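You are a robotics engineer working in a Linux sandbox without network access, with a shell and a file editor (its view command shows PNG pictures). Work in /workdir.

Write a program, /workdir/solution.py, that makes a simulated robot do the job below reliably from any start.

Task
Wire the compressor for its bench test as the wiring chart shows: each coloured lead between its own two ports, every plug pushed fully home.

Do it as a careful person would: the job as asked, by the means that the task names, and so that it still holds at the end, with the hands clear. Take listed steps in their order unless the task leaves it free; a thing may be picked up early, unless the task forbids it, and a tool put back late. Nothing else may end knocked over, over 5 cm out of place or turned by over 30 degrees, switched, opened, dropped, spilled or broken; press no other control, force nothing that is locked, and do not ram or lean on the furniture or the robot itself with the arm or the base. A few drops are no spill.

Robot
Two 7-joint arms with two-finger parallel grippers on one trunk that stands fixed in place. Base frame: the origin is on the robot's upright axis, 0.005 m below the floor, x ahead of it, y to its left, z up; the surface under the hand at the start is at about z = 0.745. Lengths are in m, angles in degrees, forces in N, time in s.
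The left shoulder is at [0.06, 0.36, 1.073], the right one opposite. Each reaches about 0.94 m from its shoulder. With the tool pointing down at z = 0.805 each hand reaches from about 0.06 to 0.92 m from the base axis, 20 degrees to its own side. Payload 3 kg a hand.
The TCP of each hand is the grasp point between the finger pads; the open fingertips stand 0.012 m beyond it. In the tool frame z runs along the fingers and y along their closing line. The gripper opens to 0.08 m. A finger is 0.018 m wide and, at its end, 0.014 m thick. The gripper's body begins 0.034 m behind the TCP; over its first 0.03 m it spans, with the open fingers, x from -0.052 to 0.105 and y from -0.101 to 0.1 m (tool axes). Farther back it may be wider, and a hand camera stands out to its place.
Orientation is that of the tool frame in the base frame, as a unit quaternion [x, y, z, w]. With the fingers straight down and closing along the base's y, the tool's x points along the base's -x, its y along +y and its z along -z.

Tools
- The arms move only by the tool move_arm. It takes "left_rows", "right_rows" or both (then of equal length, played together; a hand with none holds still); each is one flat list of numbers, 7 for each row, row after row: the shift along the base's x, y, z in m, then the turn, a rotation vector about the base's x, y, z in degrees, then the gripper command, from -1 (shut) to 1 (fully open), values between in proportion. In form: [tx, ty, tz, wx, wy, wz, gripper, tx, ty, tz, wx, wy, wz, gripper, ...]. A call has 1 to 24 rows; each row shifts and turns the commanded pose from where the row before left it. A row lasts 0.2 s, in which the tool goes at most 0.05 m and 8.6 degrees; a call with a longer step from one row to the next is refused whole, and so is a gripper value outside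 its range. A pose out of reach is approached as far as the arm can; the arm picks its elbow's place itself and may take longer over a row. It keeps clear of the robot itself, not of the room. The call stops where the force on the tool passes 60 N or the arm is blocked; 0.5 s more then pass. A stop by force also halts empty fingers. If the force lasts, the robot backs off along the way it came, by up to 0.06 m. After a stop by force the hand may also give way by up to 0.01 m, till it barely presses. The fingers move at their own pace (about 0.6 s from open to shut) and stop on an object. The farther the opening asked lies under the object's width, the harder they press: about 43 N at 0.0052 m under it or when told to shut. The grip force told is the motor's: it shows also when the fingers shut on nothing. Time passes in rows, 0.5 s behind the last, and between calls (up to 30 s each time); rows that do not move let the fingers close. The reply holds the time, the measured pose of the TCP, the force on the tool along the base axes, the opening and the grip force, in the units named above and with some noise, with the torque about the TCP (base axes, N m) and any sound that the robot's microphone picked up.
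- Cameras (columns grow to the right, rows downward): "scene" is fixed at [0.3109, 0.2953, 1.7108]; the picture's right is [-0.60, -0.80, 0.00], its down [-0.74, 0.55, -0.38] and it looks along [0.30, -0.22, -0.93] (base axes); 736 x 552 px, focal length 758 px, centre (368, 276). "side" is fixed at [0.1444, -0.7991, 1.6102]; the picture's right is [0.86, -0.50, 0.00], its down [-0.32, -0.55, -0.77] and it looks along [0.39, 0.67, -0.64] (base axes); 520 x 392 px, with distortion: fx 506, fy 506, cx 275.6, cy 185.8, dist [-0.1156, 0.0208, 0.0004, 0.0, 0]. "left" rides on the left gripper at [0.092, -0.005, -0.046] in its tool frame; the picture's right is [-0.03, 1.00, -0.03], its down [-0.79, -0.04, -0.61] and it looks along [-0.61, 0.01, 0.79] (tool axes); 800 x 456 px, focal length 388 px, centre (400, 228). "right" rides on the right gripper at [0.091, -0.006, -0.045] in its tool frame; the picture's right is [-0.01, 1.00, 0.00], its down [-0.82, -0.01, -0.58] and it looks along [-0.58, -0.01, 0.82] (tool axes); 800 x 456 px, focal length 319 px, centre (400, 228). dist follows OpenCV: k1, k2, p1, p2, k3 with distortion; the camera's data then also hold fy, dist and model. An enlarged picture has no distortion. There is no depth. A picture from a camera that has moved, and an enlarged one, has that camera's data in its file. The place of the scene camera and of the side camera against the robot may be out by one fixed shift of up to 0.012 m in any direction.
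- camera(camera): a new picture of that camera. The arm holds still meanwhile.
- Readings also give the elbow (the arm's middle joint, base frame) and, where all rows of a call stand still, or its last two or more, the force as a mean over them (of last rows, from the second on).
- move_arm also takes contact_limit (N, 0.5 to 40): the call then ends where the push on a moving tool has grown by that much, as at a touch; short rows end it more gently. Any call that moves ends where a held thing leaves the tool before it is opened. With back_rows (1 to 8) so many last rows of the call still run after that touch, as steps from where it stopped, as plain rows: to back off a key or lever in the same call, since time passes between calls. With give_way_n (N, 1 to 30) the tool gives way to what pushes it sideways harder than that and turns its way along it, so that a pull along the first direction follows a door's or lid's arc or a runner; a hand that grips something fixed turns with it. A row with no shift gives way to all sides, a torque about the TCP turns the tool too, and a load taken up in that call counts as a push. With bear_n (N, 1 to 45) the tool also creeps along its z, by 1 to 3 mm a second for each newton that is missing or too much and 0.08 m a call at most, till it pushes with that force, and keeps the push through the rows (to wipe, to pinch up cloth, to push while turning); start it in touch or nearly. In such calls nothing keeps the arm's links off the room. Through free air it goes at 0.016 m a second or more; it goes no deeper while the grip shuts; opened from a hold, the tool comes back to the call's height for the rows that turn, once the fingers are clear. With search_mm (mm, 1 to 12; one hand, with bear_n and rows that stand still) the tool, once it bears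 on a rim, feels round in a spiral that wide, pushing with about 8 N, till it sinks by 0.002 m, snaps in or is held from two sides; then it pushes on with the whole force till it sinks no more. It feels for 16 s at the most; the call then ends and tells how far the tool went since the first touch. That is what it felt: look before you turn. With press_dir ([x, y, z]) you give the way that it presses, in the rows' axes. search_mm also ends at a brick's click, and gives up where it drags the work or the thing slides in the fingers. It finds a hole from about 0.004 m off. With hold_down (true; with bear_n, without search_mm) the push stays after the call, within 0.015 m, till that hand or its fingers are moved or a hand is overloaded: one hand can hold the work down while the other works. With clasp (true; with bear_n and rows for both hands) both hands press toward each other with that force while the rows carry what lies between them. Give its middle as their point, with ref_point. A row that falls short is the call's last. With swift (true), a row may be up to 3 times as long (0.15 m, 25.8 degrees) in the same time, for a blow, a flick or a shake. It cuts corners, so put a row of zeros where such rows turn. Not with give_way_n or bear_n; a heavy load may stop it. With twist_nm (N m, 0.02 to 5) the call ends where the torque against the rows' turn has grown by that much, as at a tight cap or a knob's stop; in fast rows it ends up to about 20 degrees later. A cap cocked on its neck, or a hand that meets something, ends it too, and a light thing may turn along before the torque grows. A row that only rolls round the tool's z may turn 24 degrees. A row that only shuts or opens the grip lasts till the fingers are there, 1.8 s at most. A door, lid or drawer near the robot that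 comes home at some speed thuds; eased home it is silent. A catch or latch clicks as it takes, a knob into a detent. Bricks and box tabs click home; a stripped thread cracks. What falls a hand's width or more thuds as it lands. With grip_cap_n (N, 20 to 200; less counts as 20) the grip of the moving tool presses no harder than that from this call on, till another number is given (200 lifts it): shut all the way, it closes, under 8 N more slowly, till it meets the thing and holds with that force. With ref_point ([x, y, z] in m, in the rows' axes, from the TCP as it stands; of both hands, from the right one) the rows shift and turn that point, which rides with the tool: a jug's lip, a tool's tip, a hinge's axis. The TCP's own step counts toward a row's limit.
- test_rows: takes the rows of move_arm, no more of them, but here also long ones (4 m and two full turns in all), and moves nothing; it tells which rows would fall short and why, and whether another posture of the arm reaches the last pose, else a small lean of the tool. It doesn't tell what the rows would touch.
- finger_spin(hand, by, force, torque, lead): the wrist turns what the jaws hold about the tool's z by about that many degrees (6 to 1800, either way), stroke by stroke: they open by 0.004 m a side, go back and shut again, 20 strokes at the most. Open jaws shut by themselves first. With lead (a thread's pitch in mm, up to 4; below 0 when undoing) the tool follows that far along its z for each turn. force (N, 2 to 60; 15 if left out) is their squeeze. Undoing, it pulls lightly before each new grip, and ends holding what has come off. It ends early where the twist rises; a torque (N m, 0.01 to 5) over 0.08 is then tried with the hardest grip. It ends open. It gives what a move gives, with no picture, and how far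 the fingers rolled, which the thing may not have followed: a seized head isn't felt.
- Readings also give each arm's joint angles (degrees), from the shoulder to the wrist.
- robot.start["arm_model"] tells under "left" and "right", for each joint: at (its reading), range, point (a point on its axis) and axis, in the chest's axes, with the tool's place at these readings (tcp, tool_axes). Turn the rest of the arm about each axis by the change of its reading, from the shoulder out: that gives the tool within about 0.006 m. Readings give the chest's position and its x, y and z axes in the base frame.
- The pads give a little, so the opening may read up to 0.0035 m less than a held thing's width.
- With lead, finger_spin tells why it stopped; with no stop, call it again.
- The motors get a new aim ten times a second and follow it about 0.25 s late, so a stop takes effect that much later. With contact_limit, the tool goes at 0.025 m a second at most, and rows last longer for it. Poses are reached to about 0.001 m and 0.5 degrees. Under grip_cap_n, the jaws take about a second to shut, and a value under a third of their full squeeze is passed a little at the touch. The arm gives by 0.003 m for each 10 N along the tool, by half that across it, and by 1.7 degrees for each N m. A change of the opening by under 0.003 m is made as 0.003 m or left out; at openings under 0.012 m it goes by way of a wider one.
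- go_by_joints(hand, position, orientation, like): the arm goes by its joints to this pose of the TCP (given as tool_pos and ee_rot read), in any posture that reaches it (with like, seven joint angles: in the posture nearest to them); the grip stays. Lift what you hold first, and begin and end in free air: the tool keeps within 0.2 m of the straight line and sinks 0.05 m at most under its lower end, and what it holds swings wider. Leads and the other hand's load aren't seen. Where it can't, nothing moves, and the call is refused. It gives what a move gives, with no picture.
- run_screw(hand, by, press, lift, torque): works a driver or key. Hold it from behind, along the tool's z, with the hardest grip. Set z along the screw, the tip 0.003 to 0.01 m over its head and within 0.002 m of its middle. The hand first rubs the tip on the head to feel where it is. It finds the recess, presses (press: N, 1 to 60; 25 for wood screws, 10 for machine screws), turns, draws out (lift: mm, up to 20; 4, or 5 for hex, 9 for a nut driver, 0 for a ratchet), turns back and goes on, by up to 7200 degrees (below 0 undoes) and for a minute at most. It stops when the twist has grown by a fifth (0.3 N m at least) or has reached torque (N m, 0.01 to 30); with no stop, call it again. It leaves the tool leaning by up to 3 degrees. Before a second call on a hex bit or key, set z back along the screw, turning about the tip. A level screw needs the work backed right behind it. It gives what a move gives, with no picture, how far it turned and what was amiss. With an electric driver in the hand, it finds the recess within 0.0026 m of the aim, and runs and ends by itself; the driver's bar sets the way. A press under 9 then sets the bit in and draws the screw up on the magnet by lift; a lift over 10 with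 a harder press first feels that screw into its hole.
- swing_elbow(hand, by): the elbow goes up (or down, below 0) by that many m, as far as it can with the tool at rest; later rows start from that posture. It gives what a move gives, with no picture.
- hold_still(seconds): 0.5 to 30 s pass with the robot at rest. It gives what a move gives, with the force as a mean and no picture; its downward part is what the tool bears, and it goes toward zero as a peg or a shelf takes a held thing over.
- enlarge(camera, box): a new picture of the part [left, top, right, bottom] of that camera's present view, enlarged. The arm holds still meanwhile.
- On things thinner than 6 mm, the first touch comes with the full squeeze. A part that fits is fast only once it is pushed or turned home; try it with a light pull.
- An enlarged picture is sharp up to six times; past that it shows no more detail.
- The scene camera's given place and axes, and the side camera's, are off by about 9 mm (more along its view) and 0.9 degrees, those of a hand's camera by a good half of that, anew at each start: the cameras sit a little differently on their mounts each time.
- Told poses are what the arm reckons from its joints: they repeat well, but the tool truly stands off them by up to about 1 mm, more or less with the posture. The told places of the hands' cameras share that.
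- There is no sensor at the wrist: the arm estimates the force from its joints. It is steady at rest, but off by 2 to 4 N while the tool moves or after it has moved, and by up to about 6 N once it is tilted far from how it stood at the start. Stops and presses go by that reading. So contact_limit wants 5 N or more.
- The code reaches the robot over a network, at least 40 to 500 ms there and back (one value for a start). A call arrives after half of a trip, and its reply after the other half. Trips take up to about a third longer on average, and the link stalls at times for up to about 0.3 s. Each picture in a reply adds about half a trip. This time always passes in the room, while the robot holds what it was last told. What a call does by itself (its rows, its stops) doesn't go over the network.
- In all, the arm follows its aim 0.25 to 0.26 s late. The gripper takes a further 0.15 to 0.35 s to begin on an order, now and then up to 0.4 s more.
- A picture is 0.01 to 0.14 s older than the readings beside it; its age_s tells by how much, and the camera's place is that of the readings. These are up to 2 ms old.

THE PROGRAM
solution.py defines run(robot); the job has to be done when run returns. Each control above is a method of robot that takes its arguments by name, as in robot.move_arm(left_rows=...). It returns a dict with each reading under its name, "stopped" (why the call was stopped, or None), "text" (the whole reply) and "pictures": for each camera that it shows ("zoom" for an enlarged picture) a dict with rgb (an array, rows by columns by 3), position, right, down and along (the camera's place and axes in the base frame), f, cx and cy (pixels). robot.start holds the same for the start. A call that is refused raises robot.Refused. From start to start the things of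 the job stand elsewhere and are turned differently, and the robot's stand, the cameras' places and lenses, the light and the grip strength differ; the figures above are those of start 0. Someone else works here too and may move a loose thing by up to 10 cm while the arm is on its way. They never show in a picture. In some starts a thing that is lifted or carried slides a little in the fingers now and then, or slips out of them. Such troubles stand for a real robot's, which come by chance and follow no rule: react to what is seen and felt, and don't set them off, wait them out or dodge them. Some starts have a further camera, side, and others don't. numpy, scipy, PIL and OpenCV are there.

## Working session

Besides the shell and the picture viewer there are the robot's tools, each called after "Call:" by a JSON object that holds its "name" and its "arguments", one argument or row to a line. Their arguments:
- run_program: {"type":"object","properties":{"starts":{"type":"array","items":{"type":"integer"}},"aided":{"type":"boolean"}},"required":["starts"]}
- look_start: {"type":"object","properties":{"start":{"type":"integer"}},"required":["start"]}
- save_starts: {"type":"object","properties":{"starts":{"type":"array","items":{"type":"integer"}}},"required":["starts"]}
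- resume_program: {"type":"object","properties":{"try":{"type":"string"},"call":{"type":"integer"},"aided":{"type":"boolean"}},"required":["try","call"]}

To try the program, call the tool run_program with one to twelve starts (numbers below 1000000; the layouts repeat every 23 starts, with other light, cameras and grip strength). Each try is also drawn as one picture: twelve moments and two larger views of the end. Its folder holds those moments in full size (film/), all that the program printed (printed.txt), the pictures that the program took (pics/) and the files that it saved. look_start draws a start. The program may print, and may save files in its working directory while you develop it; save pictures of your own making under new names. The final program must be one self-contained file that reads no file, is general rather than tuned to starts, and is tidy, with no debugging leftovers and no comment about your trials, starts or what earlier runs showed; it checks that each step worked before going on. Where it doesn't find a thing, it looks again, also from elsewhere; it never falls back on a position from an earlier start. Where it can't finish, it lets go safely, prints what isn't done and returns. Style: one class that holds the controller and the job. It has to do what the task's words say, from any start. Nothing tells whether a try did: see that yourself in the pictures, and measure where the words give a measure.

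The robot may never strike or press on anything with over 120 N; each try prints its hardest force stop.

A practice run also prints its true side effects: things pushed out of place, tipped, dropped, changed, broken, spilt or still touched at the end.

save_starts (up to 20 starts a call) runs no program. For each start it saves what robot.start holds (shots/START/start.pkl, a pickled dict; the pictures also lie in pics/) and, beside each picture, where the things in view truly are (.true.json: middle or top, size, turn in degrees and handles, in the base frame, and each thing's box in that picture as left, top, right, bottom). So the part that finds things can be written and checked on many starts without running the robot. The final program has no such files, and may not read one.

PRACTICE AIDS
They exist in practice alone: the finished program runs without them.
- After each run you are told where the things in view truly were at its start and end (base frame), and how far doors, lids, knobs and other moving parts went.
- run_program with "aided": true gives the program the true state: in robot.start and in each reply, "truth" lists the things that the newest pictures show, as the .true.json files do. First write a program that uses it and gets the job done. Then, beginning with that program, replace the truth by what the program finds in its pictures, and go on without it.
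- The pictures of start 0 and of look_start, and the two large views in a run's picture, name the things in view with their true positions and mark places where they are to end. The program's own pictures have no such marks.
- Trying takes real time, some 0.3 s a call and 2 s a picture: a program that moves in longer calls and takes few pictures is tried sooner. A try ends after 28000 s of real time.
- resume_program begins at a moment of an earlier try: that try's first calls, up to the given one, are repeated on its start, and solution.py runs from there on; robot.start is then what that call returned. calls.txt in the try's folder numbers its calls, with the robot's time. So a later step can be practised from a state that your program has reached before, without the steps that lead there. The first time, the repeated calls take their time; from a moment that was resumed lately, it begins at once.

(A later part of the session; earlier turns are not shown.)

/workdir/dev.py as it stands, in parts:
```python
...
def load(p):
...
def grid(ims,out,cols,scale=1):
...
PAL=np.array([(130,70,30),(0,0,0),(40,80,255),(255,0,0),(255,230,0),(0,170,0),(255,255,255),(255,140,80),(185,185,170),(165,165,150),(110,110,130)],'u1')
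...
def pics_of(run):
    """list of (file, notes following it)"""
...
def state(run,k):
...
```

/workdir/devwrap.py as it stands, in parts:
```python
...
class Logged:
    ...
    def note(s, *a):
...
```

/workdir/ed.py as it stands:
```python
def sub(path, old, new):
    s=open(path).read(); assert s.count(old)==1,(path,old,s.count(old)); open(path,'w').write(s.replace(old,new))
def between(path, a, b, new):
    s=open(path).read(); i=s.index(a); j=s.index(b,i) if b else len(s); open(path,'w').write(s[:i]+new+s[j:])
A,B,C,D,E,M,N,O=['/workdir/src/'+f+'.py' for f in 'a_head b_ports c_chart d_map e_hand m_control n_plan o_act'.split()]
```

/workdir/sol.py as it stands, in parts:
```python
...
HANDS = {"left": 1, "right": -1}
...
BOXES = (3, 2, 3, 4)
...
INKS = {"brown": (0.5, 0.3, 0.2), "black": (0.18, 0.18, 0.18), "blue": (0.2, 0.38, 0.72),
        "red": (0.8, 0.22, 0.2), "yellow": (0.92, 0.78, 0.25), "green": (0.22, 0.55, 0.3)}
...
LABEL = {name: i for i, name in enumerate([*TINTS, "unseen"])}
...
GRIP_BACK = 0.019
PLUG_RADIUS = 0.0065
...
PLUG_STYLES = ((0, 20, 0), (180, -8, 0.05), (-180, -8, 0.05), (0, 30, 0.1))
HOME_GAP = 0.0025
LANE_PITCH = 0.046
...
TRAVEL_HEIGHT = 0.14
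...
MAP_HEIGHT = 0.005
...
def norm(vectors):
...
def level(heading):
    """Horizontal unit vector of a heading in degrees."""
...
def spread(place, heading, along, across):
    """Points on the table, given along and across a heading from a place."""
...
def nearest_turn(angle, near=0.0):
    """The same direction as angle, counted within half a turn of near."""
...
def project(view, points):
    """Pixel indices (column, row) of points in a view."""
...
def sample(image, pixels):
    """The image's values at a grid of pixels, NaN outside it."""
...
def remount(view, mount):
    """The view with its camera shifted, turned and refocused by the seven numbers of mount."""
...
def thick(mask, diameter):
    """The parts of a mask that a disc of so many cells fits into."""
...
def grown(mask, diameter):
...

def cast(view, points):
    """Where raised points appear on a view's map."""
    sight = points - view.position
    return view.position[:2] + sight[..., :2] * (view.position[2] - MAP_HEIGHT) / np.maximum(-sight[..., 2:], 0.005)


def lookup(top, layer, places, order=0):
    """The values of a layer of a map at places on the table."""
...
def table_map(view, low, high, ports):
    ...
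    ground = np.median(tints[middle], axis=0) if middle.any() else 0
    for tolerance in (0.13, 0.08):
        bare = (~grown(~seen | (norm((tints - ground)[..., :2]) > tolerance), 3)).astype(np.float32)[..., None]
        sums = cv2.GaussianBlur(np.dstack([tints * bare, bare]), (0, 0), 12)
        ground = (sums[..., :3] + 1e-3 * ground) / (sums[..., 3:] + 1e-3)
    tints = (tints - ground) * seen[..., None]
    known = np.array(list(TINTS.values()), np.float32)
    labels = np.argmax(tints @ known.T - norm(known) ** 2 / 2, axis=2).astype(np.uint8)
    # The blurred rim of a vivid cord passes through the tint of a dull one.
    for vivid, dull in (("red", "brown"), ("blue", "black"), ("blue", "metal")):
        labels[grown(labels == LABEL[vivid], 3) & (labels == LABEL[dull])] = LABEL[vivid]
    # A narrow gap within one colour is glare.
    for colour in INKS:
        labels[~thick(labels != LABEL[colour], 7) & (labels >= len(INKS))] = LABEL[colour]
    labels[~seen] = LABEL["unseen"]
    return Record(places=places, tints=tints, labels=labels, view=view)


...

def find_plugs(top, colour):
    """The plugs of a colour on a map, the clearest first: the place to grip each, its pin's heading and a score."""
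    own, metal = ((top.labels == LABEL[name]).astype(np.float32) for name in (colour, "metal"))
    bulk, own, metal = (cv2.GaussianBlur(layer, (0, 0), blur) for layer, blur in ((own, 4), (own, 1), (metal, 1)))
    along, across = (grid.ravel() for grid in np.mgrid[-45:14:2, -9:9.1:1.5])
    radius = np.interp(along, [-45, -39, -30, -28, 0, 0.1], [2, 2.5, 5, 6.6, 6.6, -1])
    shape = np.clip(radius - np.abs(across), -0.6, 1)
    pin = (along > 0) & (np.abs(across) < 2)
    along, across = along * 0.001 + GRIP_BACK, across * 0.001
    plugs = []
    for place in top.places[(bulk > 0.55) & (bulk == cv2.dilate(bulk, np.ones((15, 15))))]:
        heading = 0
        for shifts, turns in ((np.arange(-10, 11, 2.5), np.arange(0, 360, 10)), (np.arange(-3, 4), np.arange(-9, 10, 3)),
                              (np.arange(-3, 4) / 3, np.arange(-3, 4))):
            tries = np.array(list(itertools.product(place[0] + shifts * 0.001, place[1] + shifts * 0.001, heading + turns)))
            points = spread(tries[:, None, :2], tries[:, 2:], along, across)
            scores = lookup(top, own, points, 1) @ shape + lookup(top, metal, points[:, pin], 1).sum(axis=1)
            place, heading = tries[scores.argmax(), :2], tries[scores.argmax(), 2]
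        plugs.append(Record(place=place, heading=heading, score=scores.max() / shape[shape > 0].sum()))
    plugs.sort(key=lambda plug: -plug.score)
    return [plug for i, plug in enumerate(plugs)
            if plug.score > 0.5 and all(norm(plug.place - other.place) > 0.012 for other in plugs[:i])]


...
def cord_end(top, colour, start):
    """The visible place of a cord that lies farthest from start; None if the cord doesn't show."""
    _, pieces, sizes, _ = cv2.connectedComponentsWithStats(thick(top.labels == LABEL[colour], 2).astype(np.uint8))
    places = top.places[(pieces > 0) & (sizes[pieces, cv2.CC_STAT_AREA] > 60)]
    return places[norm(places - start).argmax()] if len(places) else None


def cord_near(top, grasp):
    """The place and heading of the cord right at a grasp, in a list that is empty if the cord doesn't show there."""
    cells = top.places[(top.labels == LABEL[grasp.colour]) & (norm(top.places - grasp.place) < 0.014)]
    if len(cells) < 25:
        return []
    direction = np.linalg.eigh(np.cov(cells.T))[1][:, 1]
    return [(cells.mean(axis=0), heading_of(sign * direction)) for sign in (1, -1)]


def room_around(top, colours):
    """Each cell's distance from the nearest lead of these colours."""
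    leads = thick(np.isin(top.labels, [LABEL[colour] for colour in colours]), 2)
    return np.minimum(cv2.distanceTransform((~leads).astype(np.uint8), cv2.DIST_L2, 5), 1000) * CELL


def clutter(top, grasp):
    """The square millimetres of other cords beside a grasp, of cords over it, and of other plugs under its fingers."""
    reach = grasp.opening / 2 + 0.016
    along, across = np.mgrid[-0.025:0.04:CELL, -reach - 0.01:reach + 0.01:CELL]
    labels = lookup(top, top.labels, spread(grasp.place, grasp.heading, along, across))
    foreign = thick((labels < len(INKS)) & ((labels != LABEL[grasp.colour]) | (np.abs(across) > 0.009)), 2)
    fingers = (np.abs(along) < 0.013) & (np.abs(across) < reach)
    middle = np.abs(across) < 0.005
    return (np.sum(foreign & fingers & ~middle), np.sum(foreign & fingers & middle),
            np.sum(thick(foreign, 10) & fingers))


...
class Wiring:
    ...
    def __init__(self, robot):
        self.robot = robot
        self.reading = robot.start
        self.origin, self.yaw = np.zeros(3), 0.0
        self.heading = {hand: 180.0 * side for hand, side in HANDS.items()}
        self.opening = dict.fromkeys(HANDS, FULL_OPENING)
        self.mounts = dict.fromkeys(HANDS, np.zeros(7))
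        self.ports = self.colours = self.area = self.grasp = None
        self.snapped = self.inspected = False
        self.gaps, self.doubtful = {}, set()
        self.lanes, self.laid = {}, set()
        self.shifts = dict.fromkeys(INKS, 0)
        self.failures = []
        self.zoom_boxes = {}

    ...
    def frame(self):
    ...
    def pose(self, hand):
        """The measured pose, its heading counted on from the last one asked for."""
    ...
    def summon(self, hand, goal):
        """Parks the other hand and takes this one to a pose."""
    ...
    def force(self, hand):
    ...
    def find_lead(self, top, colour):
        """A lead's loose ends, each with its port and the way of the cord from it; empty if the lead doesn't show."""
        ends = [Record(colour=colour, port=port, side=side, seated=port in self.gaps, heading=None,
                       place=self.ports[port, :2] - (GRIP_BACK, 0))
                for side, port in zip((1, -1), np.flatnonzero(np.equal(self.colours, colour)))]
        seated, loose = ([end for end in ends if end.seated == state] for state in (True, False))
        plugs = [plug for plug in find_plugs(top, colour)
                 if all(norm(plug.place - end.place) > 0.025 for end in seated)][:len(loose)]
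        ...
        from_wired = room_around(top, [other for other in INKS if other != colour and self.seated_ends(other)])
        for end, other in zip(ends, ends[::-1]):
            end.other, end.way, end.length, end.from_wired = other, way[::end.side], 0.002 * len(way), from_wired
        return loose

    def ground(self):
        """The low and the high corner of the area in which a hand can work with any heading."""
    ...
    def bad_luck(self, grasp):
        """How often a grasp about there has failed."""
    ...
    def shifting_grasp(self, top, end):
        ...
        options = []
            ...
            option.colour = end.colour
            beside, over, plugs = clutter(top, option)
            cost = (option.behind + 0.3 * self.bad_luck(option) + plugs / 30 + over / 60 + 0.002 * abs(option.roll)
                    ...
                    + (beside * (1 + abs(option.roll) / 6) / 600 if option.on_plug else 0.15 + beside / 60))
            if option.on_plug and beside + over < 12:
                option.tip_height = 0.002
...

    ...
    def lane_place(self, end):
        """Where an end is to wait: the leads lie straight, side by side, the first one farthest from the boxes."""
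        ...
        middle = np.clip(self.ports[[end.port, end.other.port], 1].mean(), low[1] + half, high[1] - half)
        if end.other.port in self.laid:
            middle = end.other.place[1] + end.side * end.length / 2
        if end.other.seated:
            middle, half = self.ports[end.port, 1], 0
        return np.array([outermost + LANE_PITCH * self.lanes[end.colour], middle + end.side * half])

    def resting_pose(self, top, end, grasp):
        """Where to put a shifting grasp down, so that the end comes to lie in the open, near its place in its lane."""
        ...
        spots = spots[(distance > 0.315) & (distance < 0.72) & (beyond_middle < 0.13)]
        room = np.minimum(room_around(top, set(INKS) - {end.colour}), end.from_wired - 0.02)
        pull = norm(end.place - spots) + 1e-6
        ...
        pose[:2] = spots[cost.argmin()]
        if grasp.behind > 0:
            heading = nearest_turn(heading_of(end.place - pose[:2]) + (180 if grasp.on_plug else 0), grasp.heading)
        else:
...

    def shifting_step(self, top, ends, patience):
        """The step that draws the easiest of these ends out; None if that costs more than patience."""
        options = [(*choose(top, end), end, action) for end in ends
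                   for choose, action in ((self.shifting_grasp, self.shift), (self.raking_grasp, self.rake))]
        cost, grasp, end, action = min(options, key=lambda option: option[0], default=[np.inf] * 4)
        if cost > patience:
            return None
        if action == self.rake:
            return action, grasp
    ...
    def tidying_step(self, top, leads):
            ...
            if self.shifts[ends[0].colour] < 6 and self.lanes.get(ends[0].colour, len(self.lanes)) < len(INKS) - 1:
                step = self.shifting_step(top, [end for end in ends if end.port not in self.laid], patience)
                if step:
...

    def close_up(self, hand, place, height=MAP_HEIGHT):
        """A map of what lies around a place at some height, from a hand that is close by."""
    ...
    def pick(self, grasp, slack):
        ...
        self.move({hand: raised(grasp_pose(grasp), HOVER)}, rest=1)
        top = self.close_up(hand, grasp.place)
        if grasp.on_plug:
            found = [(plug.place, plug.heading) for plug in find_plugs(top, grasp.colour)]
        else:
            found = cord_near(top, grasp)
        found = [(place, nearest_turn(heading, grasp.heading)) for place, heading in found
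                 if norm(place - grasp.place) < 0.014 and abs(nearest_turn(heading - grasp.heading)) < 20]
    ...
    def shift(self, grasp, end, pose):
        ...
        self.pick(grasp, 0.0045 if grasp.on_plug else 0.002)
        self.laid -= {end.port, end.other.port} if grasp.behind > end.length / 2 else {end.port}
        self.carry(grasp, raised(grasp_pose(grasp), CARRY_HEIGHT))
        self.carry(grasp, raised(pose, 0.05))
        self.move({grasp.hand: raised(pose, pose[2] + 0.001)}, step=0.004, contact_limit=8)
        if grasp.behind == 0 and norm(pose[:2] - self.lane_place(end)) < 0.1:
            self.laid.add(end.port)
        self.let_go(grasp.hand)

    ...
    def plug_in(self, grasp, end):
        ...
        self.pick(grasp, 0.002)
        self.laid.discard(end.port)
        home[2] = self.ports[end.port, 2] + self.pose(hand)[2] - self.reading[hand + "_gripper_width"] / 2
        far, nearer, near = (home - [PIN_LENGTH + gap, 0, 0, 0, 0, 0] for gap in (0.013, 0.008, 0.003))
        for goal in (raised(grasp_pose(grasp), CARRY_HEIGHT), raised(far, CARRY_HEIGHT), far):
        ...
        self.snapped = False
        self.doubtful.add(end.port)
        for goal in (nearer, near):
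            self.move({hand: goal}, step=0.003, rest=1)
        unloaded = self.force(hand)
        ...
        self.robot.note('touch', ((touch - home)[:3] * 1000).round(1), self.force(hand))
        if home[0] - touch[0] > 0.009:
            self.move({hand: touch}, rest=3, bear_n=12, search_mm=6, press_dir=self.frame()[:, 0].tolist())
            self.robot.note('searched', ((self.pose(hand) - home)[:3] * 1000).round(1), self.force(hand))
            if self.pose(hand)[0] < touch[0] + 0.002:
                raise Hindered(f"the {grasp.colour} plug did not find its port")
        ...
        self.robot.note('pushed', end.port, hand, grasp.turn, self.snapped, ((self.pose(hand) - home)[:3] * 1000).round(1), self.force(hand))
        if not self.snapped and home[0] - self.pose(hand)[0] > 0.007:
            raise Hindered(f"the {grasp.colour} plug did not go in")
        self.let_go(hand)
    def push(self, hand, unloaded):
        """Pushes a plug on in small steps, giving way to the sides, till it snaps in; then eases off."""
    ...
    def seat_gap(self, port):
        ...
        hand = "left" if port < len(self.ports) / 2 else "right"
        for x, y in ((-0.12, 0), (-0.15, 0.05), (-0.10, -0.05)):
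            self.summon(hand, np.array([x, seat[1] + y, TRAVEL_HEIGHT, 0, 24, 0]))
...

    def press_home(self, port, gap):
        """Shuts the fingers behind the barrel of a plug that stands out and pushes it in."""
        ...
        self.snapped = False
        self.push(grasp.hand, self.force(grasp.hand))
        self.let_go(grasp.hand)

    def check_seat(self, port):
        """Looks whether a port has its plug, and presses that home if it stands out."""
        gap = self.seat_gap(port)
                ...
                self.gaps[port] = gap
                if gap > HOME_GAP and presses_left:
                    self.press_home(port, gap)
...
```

View /workdir/v/a.png

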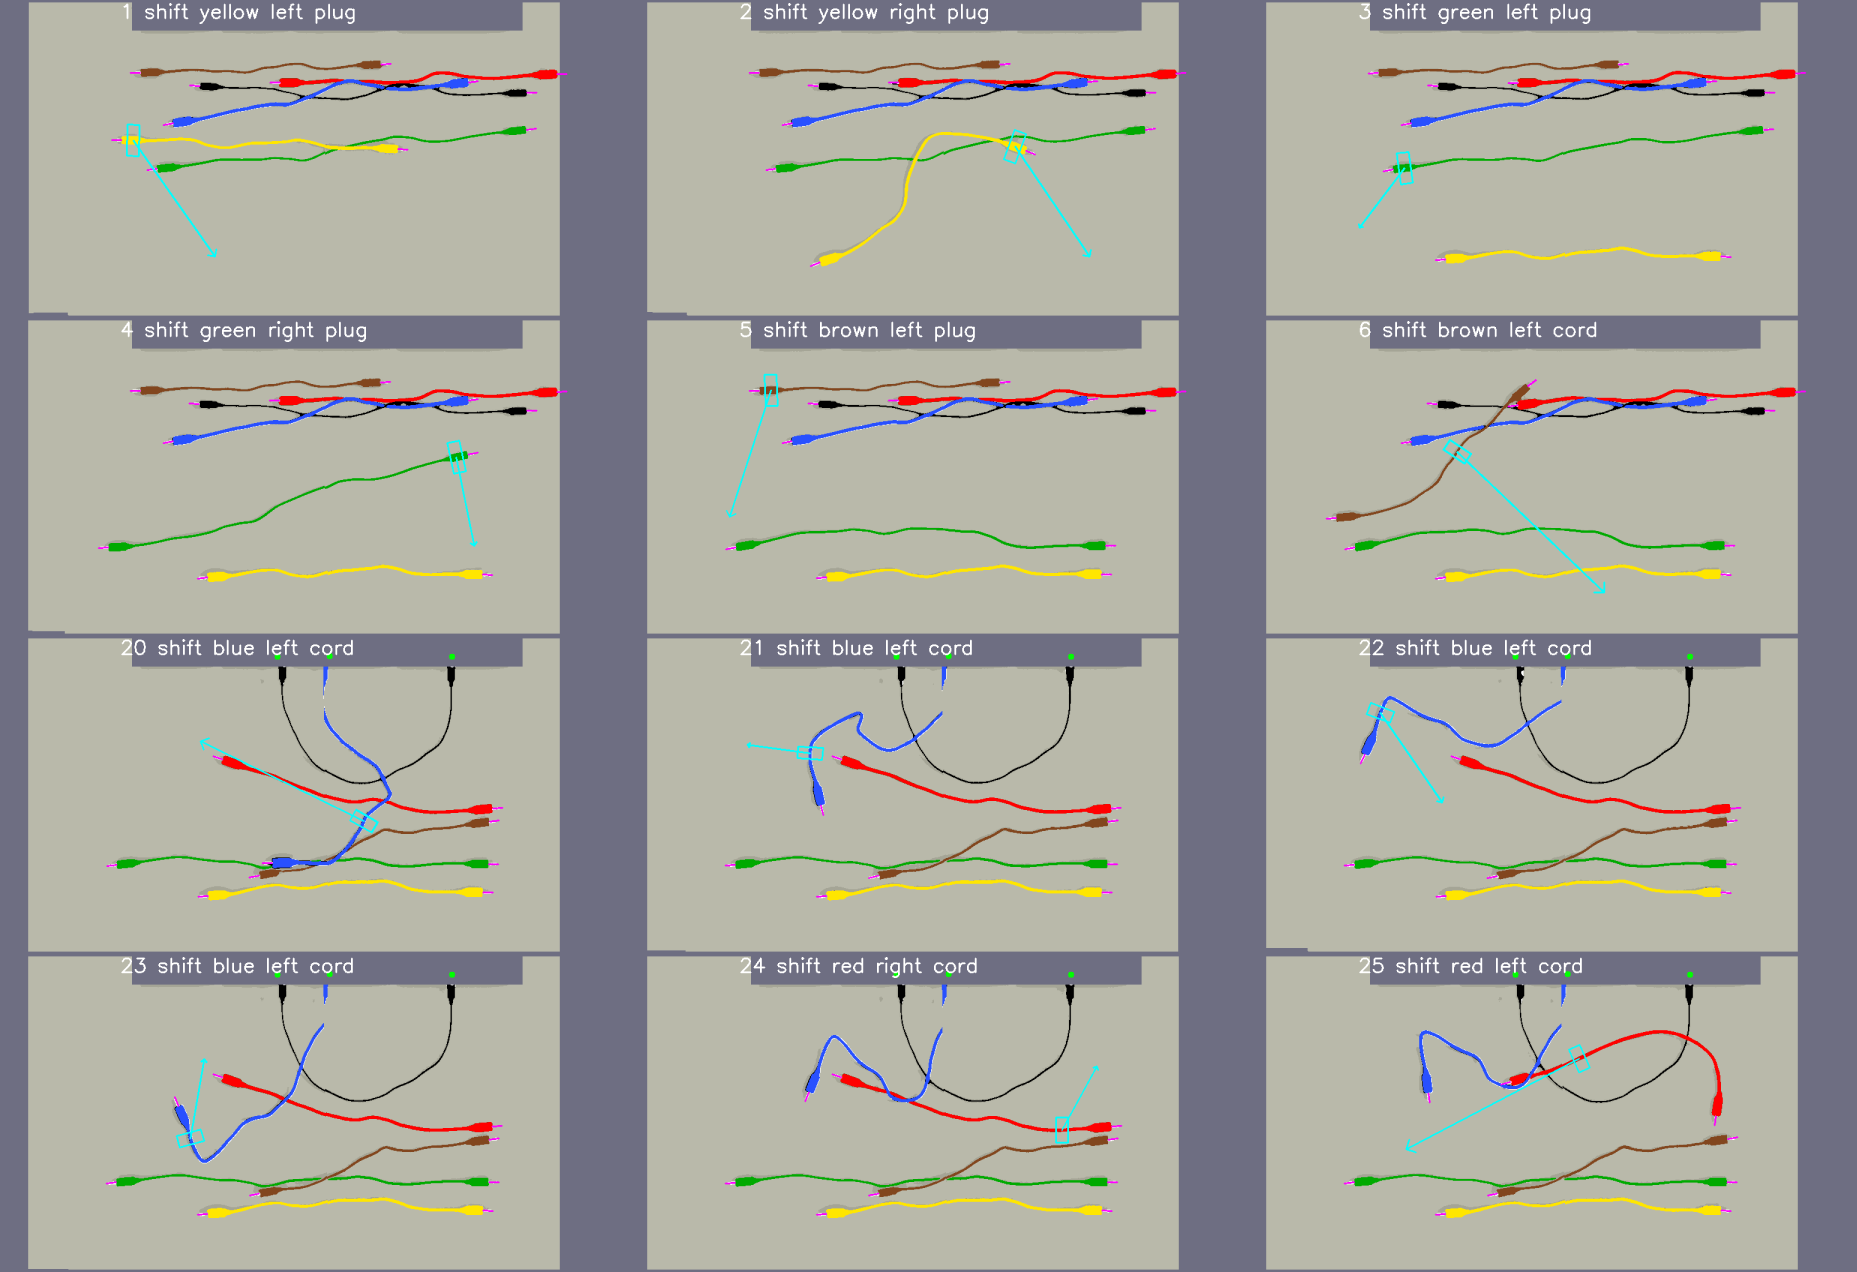

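```bash
cd /workdir && cat > t12.py <<'E'
from dev import *
from sol import *
ims=[]
for k in (15,21,22,23):
    w,top=state('011_start24',k)
    for e in w.find_lead(top,'blue'):
        print(k,e.port,e.place,e.heading,lookup(top,e.from_wired,e.place[None]))
        i,j=((e.place-top.places[0,0])*1000).astype(int)
        ims.append(cv2.resize(PAL[top.labels[i-40:i+40,j-40:j+40]][::-1,::-1],None,fx=4,fy=4,interpolation=0))
grid(ims,'v/a.png',5)
E
python3 t12.py; cat src/c_chart.py | head -12
```

```text
15 1 [-0.189   0.0613] 100.0 [0.294]
15 5 [-0.188  -0.4005] -98.0 [0.0238]
21 1 [-0.2135 -0.0722] 193.0 [0.0134]
22 1 [-0.13    0.0408] 156.0 [0.009]
23 1 [-0.2222 -0.0449] 23.0 [0.0204]


def chart_colours(view):
    """The colour of the chart's dot for each port, from left to right; None if the row of dots doesn't show."""
    smooth = cv2.GaussianBlur(view.rgb, (0, 0), 0.8) + 1
    shade = smooth / cv2.morphologyEx(smooth, cv2.MORPH_CLOSE, np.ones((25, 25)))
    ink = 1 - shade.min(axis=2)
    for radius in 3.0 * 1.15 ** np.arange(9):
        reach = round(1.6 * radius)
        model = np.clip(radius + 0.5 - np.hypot(*np.mgrid[-reach:reach + 1, -reach:reach + 1]), 0, 1)
        scores = np.pad(cv2.matchTemplate(ink, model.astype(np.float32), cv2.TM_CCOEFF_NORMED), reach)
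        dots = np.argwhere((scores > 0.68) & (ink > 0.3) & (scores == ndimage.maximum_filter(scores, reach + 1)))
```

View /workdir/v/a.png

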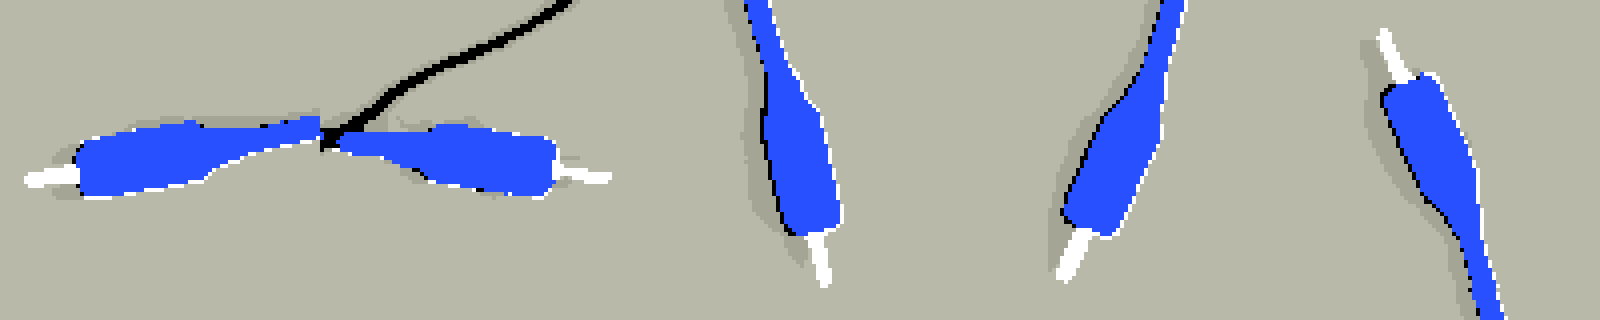

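```bash
cd /workdir && nproc; free -g | head -2; ls runs/011_start24/pics | sed -n '60,70p'; cat runs/011_start24/pics/$(ls runs/011_start24/pics | grep zoom.json | head -1) | head -c 600; grep -n "def tint" -A5 src/*.py; cat src/b_ports.py | sed -n 50,92p
```

```text
2
               total        used        free      shared  buff/cache   available
Mem:               3           0           3           0           0           3
065_right.png
067_zoom.json
067_zoom.png
086_zoom.json
086_zoom.png
087_zoom.json
087_zoom.png
089_zoom.json
089_zoom.png
090_zoom.json
090_zoom.png
{"position": [0.6257, 0.339, 1.23], "right": [0.0752, -0.9971, 0.0142], "down": [-0.9941, -0.0739, 0.0789], "along": [-0.0777, -0.0201, -0.9968], "f": 672.0, "cx": 430.9, "cy": 349.6, "age_s": 0.098}src/c_chart.py:26:def tint(logs):
src/c_chart.py-27-    """Red over green, blue over green and half the green, from the logarithms of red, green and blue."""
src/c_chart.py-28-    return logs @ np.array([[1, 0, 0], [-1, -1, 0.5], [0, 1, 0]], np.float32)
    points, scores = ring_scores(view, port, across, (half, half), cell, 1.07 ** np.arange(-4, 3))
    row, column = np.unravel_index(np.argmax(scores), scores.shape)
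    around = scores[row - 1:row + 2, column - 1:column + 2]
    if scores[row, column] < 0.72 or around.min() < 0.5:
        return None
    a, b = ((s[0] - s[2]) / (2 * (s[0] - 2 * s[1] + s[2])) for s in (around[1], around[:, 1]))
    return project(view, points[row, column] + cell * (a * across + b * UP))


def remount(view, mount):
    """The view with its camera shifted, turned and refocused by the seven numbers of mount."""
    return varied(view, position=view.position + view.axes @ mount[:3], f=view.f * (1 + mount[6]),
                  axes=view.axes @ Rotation.from_rotvec(mount[3:6]).as_matrix())


def adjust(views, ports):
    """Fits the ports and the two cameras' mounts to the views; returns both and each port's number of sightings."""
    mounts = np.zeros((2, 7))
    same_box = np.diff(np.repeat(np.arange(len(BOXES)), BOXES)) == 0
    for slack, frontal in ((0.016, 0.5), (0.012, 0.35), (0.008, -1), (0.004, -1)):
        across = (ports[0] - ports[-1]) / norm(ports[0] - ports[-1])
        sightings = []
        for view in (view for view in views if view.axes[0, 2] > frontal):
            side = list(HANDS).index(view.hand)
            pixels = [locate_port(remount(view, mounts[side]), port, across, slack) for port in ports]
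            seen = [i for i, pixel in enumerate(pixels) if pixel is not None]
            sightings.append((view, side, seen, np.reshape([pixels[i] for i in seen], (-1, 2))))

        def misses(mounts, ports):
            return np.concatenate([project(remount(view, mounts[side]), ports[seen]) - pixels
                                   for view, side, seen, pixels in sightings])

        def residuals(guess, before=ports):
            mounts, ports = guess[:14].reshape(2, 7), guess[14:].reshape(-1, 3)
            steps = np.diff(ports, axis=0)
            return np.concatenate([misses(mounts, ports) / 0.4, mounts / MOUNT_DOUBT, (ports - before) / 0.03,
                                   steps[same_box, 2] / 0.0002,
                                   np.diff(steps, axis=0)[same_box[1:] & same_box[:-1]] / 0.0002], axis=None)

        fit = least_squares(residuals, np.append(mounts, ports), loss="soft_l1", x_scale=0.005, max_nfev=40).x
        mounts, ports = fit[:14].reshape(2, 7), fit[14:].reshape(-1, 3)
    seen = np.concatenate([sighting[2] for sighting in sightings]).astype(int)
    return dict(zip(HANDS, mounts)), ports, np.bincount(seen[norm(misses(mounts, ports)) < 2], minlength=len(ports))
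```

```bash
cd /workdir && cp -r src src_011 && cat > p12.py <<'E'
from ed import *
# --- map
between(D,'    # The blurred rim of a vivid','    # A narrow gap','''    # The blurred rim of a vivid cord passes through the tint of a dull one.
    for colour, rim in (("red", "brown"), ("blue", "black"), ("blue", "metal"), ("green", "black")):
        vivid, dull = labels == LABEL[colour], labels == LABEL[rim]
        labels[dull & ~grown(dull & ~grown(vivid, 7), 7)] = LABEL["shadow"]
        labels[dull & grown(vivid, 3)] = LABEL[colour]
''')
sub(D,'''def cast(view''','''def without_specks(mask, least):
    """The pieces of a mask that have at least so many cells."""
    _, pieces, sizes, _ = cv2.connectedComponentsWithStats(thick(mask, 2).astype(np.uint8))
    return (pieces > 0) & (sizes[pieces, cv2.CC_STAT_AREA] >= least)


def cast(view''')
between(D,'    _, pieces, sizes, _ = cv2.connectedComponentsWithStats(thick(top','    return places[norm(places - start)','''    places = top.places[without_specks(top.labels == LABEL[colour], 60)]
''')
sub(D,'def cord_near(top, grasp):','''def plugs_near(top, grasp):
    """The place and heading of each plug on a close-up; a slanting view makes a barrel seem to end farther ahead."""
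    found = []
    for plug in find_plugs(top, grasp.colour):
        slant = abs((plug.place - top.view.position[:2]) @ level(plug.heading)[:2]) / top.view.position[2]
        found.append((spread(plug.place, plug.heading, 0.00125 - 0.004 * slant, 0), plug.heading))
    return found


def cord_near(top, grasp):''')
# --- hand
sub(E,'thick(np.isin(top.labels, [LABEL[colour] for colour in colours]), 2)','without_specks(np.isin(top.labels, [LABEL[colour] for colour in colours]), 20)')
sub(E,'''    """The square millimetres of other cords beside a grasp, of cords over it, and of other plugs under its fingers."""''',
'''    """The square millimetres of other cords beside, over and ahead of a grasp, and of other plugs under its fingers."""''')
sub(E,'''            np.sum(thick(foreign, 10) & fingers))''','''            np.sum(foreign & (along > 0.013) & middle), np.sum(thick(foreign, 10) & fingers))''')
# --- plan
sub(N,'''        for end, other in zip(ends, ends[::-1]):
''','''        # Away from their ports the wired cords lie flat and need less room.
        from_wired += 0.025 * (top.places[..., 0] < -0.12)
        for end, other in zip(ends, ends[::-1]):
''')
between(N,'            beside, over, plugs = clutter','            if option.on_plug and beside','''            beside, over, _, plugs = clutter(top, option)
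            by_wired = max(0, 0.05 - lookup(top, end.from_wired, option.place[None])[0])
            cost = option.behind + 0.3 * self.bad_luck(option) + plugs / 30 + over / 60
            if option.on_plug:
                cost += 0.002 * abs(option.roll) + beside * (1 + abs(option.roll) / 6) / 800 + 6 * by_wired
            else:
                cost += 0.3 + beside / 60 + 25 * by_wired
''')
between(N,'        if end.other.port in self.laid:','    def resting_pose','''        x = outermost + LANE_PITCH * self.lanes.get(end.colour, len(self.lanes))
        if end.other.seated:
            return np.array([x, self.ports[end.port, 1]])
        astray = end.other.place - (x, middle - end.side * half)
        return np.array([x, middle + end.side * half + (astray[1] - 0.016 * end.side) * (norm(astray) < 0.07)])

    def laid(self, end):
        """Whether an end still lies where it was last put down, near its place in its lane."""
        return (any(norm(end.place - place) < 0.05 for place in self.rests[end.port][-1:])
                and norm(end.place - self.lane_place(end)) < 0.1)

''')
between(N,'        room = np.minimum(room_around','        if end.other.seated:\n            cost += 50','''        room = room_around(top, set(INKS) - {end.colour})
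        pull = norm(end.place - spots) + 1e-6
        plugs = spots + (end.place - spots) * np.minimum(grasp.behind / pull, 1)[:, None]
        in_lane = self.lane_place(end) - (0, end.side * grasp.behind * (not end.other.seated))
        cost = (norm((spots - in_lane) * (1, 1.5)) + 3 * norm(plugs - np.clip(plugs, *self.ground()))
                + (2 if grasp.behind else 7) * np.maximum(0.04 - lookup(top, room, plugs), 0)
                + 3 * np.maximum(0.035 - lookup(top, room, spots), 0)
                + sum(3 * np.maximum(0.05 - norm(plugs - place), 0) for place in self.rests[end.port][:-1]))
        if grasp.behind or self.laid(end):
            cost += 5 * np.maximum(grasp.behind + 0.04 - pull, 0)
''')
sub(N,'''        if grasp.behind > 0:
            heading''','''        if grasp.behind:
            heading''')
between(N,'        options = [(*choose(top, end), end, action)','        if cost > patience','''        def with_drag(option):
            cost, _, end, _ = option
            return cost + max(0, norm(self.lane_place(end) - end.other.place) - end.length + 0.03)

        options = [(*choose(top, end), end, action) for end in ends
                   for choose, action in ((self.shifting_grasp, self.shift), (self.raking_grasp, self.rake))]
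''')
sub(N,'''        if cost > patience:
            return None
''','''        options = [option for option in options if option[0] <= patience]
        if not options:
            return None
        _, grasp, end, action = min(options, key=with_drag)
''')
sub(N,'if end.port not in self.laid]','if not self.laid(end)]')
# --- control
sub(M,'''        self.gaps, self.doubtful = {}, set()
        self.lanes, self.laid = {}, set()
''','''        self.drifts = dict.fromkeys(HANDS, np.array([0, -0.001]))
        self.gaps, self.doubtful, self.pressed = {}, set(), set()
        self.lanes, self.rests = {}, [[] for _ in range(sum(BOXES))]
''')
sub(A,'HOME_GAP = 0.0025','HOME_GAP = 0.003')
# --- act
between(O,'        top = self.close_up(hand, grasp.place)\n','        found = [(place, nearest','''        if grasp.on_plug:
            found = plugs_near(self.close_up(hand, grasp.place, PLUG_RADIUS), grasp)
        else:
            found = cord_near(self.close_up(hand, grasp.place, MAP_HEIGHT), grasp)
''')
sub(O,'place, height=MAP_HEIGHT):','place, height):')
sub(O,'        self.laid -= {end.port, end.other.port} if grasp.behind > end.length / 2 else {end.port}\n','')
sub(O,'''        if grasp.behind == 0 and norm(pose[:2] - self.lane_place(end)) < 0.1:
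            self.laid.add(end.port)
''','''        if not grasp.behind:
            self.rests[end.port].append(pose[:2])
''')
sub(O,'        self.laid.discard(end.port)\n','')
sub(O,'''        far, nearer, near =''','''        home[1:3] += self.drifts[hand]
        far, nearer, near =''')
sub(O,'''        self.doubtful.add(end.port)
''','''        self.doubtful.add(end.port)
        self.pressed.discard(end.port)
''')
sub(O,'if home[0] - touch[0] > 0.009:','if touch[0] < home[0] - ON_THE_FACE:')
sub(O,'if self.pose(hand)[0] < touch[0] + 0.002:','if self.pose(hand)[0] < min(touch[0] + 0.002, home[0] - ON_THE_FACE):')
sub(A,'HOME_GAP =','ON_THE_FACE = 0.0105\nHOME_GAP =')
sub(O,'''        if not self.snapped and home[0] - self.pose(hand)[0] > 0.007:
''','''        if self.snapped:
            self.pressed.add(end.port)
            self.drifts[hand] = self.drifts[hand] + 0.4 * np.clip((self.pose(hand) - home)[1:3], -0.0015, 0.0015)
        elif self.pose(hand)[0] < home[0] - 0.007:
''')
between(O,'        for x, y in ((-0.12, 0), (-0.15','    def press_home','''        gaps = []
        for x, y in ((-0.12, 0), (-0.15, 0.05), (-0.10, -0.05)):
            self.summon(hand, np.array([x, seat[1] + y, TRAVEL_HEIGHT, 0, 24, 0]))
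            for plug in find_plugs(self.close_up(hand, seat, self.ports[port, 2]), self.colours[port]):
                self.robot.note('seat', port, ((seat - plug.place) * 1000).round(1), plug.heading, round(plug.score, 2))
                if np.all(np.abs(seat - plug.place) < (0.014, 0.005)) and abs(nearest_turn(plug.heading)) < 20:
                    gaps.append(seat[0] - plug.place[0])
            if min(gaps, default=np.inf) <= HOME_GAP:
                break
        return min(gaps, default=None)

''')
sub(O,'''        self.push(grasp.hand, self.force(grasp.hand))
''','''        self.push(grasp.hand, self.force(grasp.hand))
        self.pressed.add(port)
''')
sub(O,'if gap > HOME_GAP and presses_left:','if presses_left and not self.is_home(port):')
sub(O,'''    def check_seat(self, port):
        """Looks whether a port has its plug, and presses that home if it stands out."""''','''    def is_home(self, port):
        return port in self.pressed and self.gaps.get(port, np.inf) <= HOME_GAP

    def check_seat(self, port):
        """Looks whether a port has its plug, and presses that home if it stands out or has not snapped in."""''')
E
python3 p12.py && ./build.sh && cat mk.sh build.sh && python3 ins.py 011_start30 | cut -c1-400
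```

```text
#!/bin/sh
cd /workdir; ./build.sh; cat sol.py devwrap.py devrun.py > solution.py; python3 -c "import solution"
#!/bin/sh
cd /workdir; cat src/[a-z]_*.py > sol.py
== 011_start30
 3 l 180 T near [0.5, -0.2] touch [-0.8, 0.6, -0.7]   end [7.6, 0.6, -0.7] [-3, -2, -5]
 0 l   0 T near [0.2, 0.7] touch [-5.1, 0.6, -1.1]   end [-0.7, 0.6, -0.8] [-4, 0, 0]
 4 l   0 T near [0.1, -0.1] touch [-7.5, 0.1, -1.4]   end [-2.0, 0.3, -0.8] [-3, -3, -1]
 9 r   0 T near [-0.3, 0.1] touch [-3.4, 0.4, -0.9]   end [-0.7, 0.4, -1.1] [1, 0, -3]
 5 r   0 T near [-0.1, 0.4] touch [-3.3, 0.4, -1.2]   end [0.5, 0.1, -1.4] [2, 1, -2]
 1 l   0 T near [0.2, -0.5] touch [-6.2, 0.1, -1.0]   end [-1.9, 0.3, -0.9] [-1, 0, -1]
 6 l   0 T near [0.0, -0.1] touch [-5.2, 0.3, -1.0]   end [-0.4, 0.7, -0.9] [-3, -2, -1]
10 r   0 T near [0.3, 0.3] touch [-3.5, 0.5, -0.7]   end [1.1, 0.6, -0.6] [-2, 2, -2]
 7 l   0 T near [-0.7, -0.5] touch [-2.2, 0.3, -0.9]   end [0.2, 0.2, -1.0] [-2, -1, 2]
11 r   0 T near [-0.1, 0.1] touch [-3.5, 0.7, -0.9]   end [0.6, 0.5, -0.7] [-2, 0, -2]
 2 l 180 T near [-0.2, 0.2] touch [-1.0, 0.1, -1.1]   end [7.8, 0.3, -1.1] [-2, -1, -1]
 8 r   0 T near [0.6, 0.1] touch [-4.5, 0.4, -0.8]   end [-1.4, 0.4, -0.8] [1, 0, -2]
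0: 1.2/0/.88 1.2/0/.72 | 1: 1.8/-0/.84 1.8/-0/.86 | 2: 1.8/0/.87 2.0/0/.87 | 3: 2.0/-1/.88 1.8/0/.88 | 4: 2.0/0/.88 1.8/0/.87 | 5: 1.2/0/.85 1.2/0/.83 | 6: 1.0/0/.86 1.2/0/.85 | 7: 1.0/0/.87 0.8/1/.87 | 8: 1.8/-0/.88 1.8/0/.87 | 9: 2.2/0/.88 13.7/0/.73 10.0/0/.75 7.8/0/.71 | 10: 1.8/0/.86 1.8/0/.87 | 11: 0.8/0/.87 1.0/0/.87
```

```bash
cd /workdir && cat > t13.py <<'E'
from dev import *
from sol import *
import sys
def seatviews(run):
    k=len(glob.glob(f'runs/{run}/state*.pkl')); w,top=state(run,k)
    for f,note in pics_of(run):
        ls=[l for l in note.split('\n') if l.startswith('## seat')]
        if not ls: continue
        port=int(ls[0].split()[2]); v=load(f); v.hand='left' if f.endswith('left.png') else 'right'
        v.rgb=v.rgb.astype('f'); v.position=(v.position-w.origin)@w.frame(); v.axes=w.frame().T@v.axes; v=remount(v,w.mounts[v.hand])
        v.fingers=np.zeros((0,10,3))
        yield w,port,v,ls
if __name__=='__main__':
    ims=[]
    for run,ports in (('011_start30',(9,4,0)),('011_start24',(9,4))):
      for w,port,v,ls in seatviews(run):
        if port not in ports: continue
        w.look=lambda h:v
        seat=w.ports[port,:2]-(GRIP_BACK,0); top=w.close_up(v.hand,seat,w.ports[port,2])
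        g=np.moveaxis(np.mgrid[.01:-.07:-.00033,.025:-.025:-.00033],0,-1); pts=np.dstack([g,np.zeros(g.shape[:2])])+w.ports[port]
        im=sample(v.rgb,project(v,pts)); lab=PAL[lookup(top,top.labels,pts[...,:2])]
        ims.append(np.vstack([np.nan_to_num(im),lab])); print(run,port,[(((seat-p.place)*1000).round(1),round(p.score,2)) for p in find_plugs(top,w.colours[port])])
    grid(ims,'v/a.png',12)
E
python3 t13.py
```

```text
011_start30 0 [(array([1.2, 0. ]), np.float64(0.88))]
011_start30 4 [(array([2., 0.]), np.float64(0.88))]
011_start30 9 [(array([2.2, 0. ]), np.float64(0.88))]
011_start30 0 [(array([1.2, 0. ]), np.float64(0.72))]
011_start30 4 [(array([1.8, 0. ]), np.float64(0.87))]
011_start30 9 [(array([13.7,  0. ]), np.float64(0.73))]
011_start30 9 [(array([10.,  0.]), np.float64(0.75))]
011_start30 9 [(array([7.8, 0. ]), np.float64(0.71))]
011_start24 4 [(array([-0.2,  1.3]), np.float64(0.79))]
011_start24 9 [(array([0.8, 0.3]), np.float64(0.84))]
011_start24 4 [(array([-0.2,  0.7]), np.float64(0.79))]
011_start24 9 [(array([1. , 0.7]), np.float64(0.72))]
```

View /workdir/v/a.png

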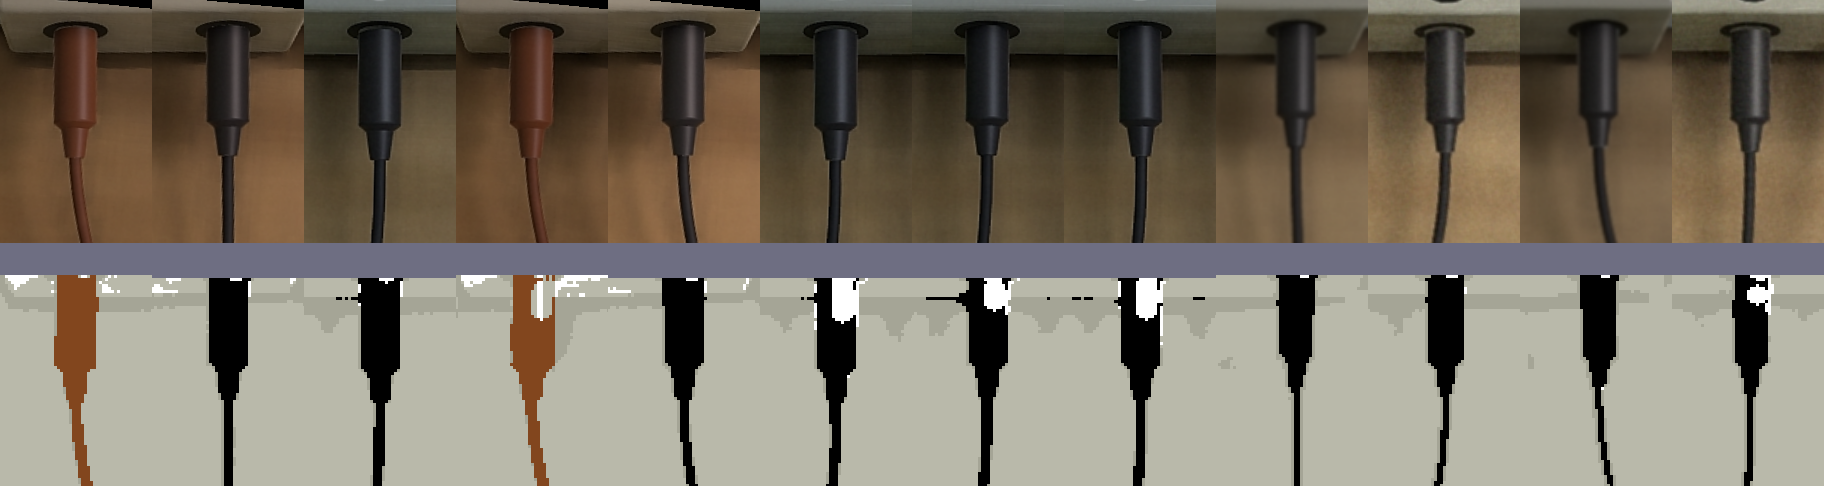

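```bash
cd /workdir && cat > t14.py <<'E'
from t13 import *
for run in ('011_start30','011_start24','011_start25','011_start36'):
    out={}
    for w,port,v,ls in seatviews(run):
        w.look=lambda h:v
        seat=w.ports[port,:2]-(GRIP_BACK,0); top=w.close_up(v.hand,seat,w.ports[port,2])
        top.labels[top.labels==LABEL['metal']]=LABEL[w.colours[port]]
        out.setdefault(port,[]).extend('%.1f/%d'%((seat-p.place)[0]*1000,p.score*100) for p in find_plugs(top,w.colours[port]))
    print(run,' | '.join(' '.join(out[k]) for k in sorted(out)))
E
python3 t14.py
```

```text
011_start30 0.8/86 1.2/76 | 1.8/83 1.8/84 | 1.8/86 2.0/86 | 2.0/88 1.8/87 | 1.2/87 1.2/87 | 1.2/85 1.2/83 | 1.0/86 1.2/84 | 1.0/87 0.8/86 | 1.8/87 1.8/87 | 1.8/87 1.8/87 1.0/86 1.2/87 | 1.8/86 1.8/86 | 0.8/87 1.0/86
011_start24 0.8/71 1.0/60 | 0.2/85 90.8/71 0.2/85 | 0.2/86 -0.0/86 | 0.8/66 0.8/69 | -0.2/79 -0.2/79 | 1.2/87 1.2/86 104.0/54 | 1.2/87 103.7/64 1.8/87 | 1.2/86 1.0/85 | 0.2/87 0.2/87 | 0.2/84 0.2/82 | 0.8/87 104.0/56 0.8/86 | 0.2/87 -0.0/87
011_start25 0.2/83 0.0/85 | 0.2/86 0.8/85 | 0.2/86 0.0/87 | 1.0/83 1.0/80 | 0.8/79 0.8/79 | 2.2/85 2.2/85 -5.0/57 | 1.8/84 2.2/85 | 1.8/84 1.8/84 | 1.0/83 1.0/84 | 0.8/77 0.8/78 | 1.2/87 1.2/86 | 0.0/86 0.0/86
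011_start36 1.2/87 1.0/85 | 1.2/86 1.0/86 | -0.2/83 104.0/68 0.0/83 | 2.0/85 2.0/86 | 2.2/85 2.2/86 | 2.0/86 2.0/86 | 0.2/87 0.2/87 | -0.2/83 -0.2/82 | 0.2/87 0.2/87 | 1.0/87 1.0/87
```

```bash
cd /workdir && cat > p13.py <<'E'
from ed import *
sub(D,'''def find_plugs(top, colour):
    """The plugs of a colour on a map, the clearest first: the place to grip each, its pin's heading and a score."""''','''def find_plugs(top, colour, up_to=14):
    """The plugs of a colour on a map, the clearest first: the place to grip each, its pin's heading and a score.

    A plug's outline, in millimetres ahead of the barrel's front, is matched from its cord up to the given place.
    """''')
sub(D,'np.mgrid[-45:14:2,','np.mgrid[-45:up_to:2,')
sub(O,'self.colours[port]):\n                self.robot.note','self.colours[port], -16):\n                self.robot.note')
E
python3 p13.py; ./build.sh; sed -i '/LABEL..metal/d; s/find_plugs(top,w.colours\[port\]))/find_plugs(top,w.colours[port],-16) if abs(seat-p.place)[0]<.02)/' t14.py; python3 t14.py
```

```text
011_start30 1.2/87 2.2/87 | 4.0/86 4.0/87 | 2.2/87 2.0/87 | 1.0/88 1.0/87 | -0.2/88 -0.0/88 | 3.0/87 4.0/86 | 3.8/87 4.0/87 | 2.8/87 3.0/88 | 3.0/88 3.3/88 | 1.2/87 2.0/88 -0.2/88 -0.0/87 | 2.8/87 3.2/88 | 3.0/88 3.2/87
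011_start24 -1.0/87 0.8/69 | -1.2/88 -0.8/87 | -3.0/88 -2.8/88 | -0.0/82 -1.0/84 | -7.0/85 -7.0/83 | 0.0/88 -0.2/88 | 0.8/88 0.8/88 | -2.2/88 -2.8/88 | -2.0/88 -2.0/88 | -3.8/86 -4.0/83 | 0.3/88 0.2/87 | -1.0/88 -1.2/88
011_start25 -2.7/87 -2.0/88 | -0.2/88 -0.0/88 | -2.2/87 -2.2/88 | -3.2/87 -3.0/86 | -5.8/84 -6.2/85 | -1.2/88 -1.2/88 | -1.8/88 -2.0/88 | -3.2/88 -3.2/88 | -4.2/86 -3.3/88 | -8.0/84 -5.8/84 | -1.0/88 -1.0/88 | -3.0/88 -2.8/88
011_start36 -0.3/88 0.2/87 | -2.0/88 -2.2/88 | -4.7/86 -5.0/86 | -0.0/87 -0.0/88 | -1.0/88 -0.0/88 | -1.2/88 -1.2/88 | -2.0/88 -2.0/87 | -3.0/84 -1.0/78 | -0.3/88 -0.2/88 | -1.0/88 -1.2/88
```

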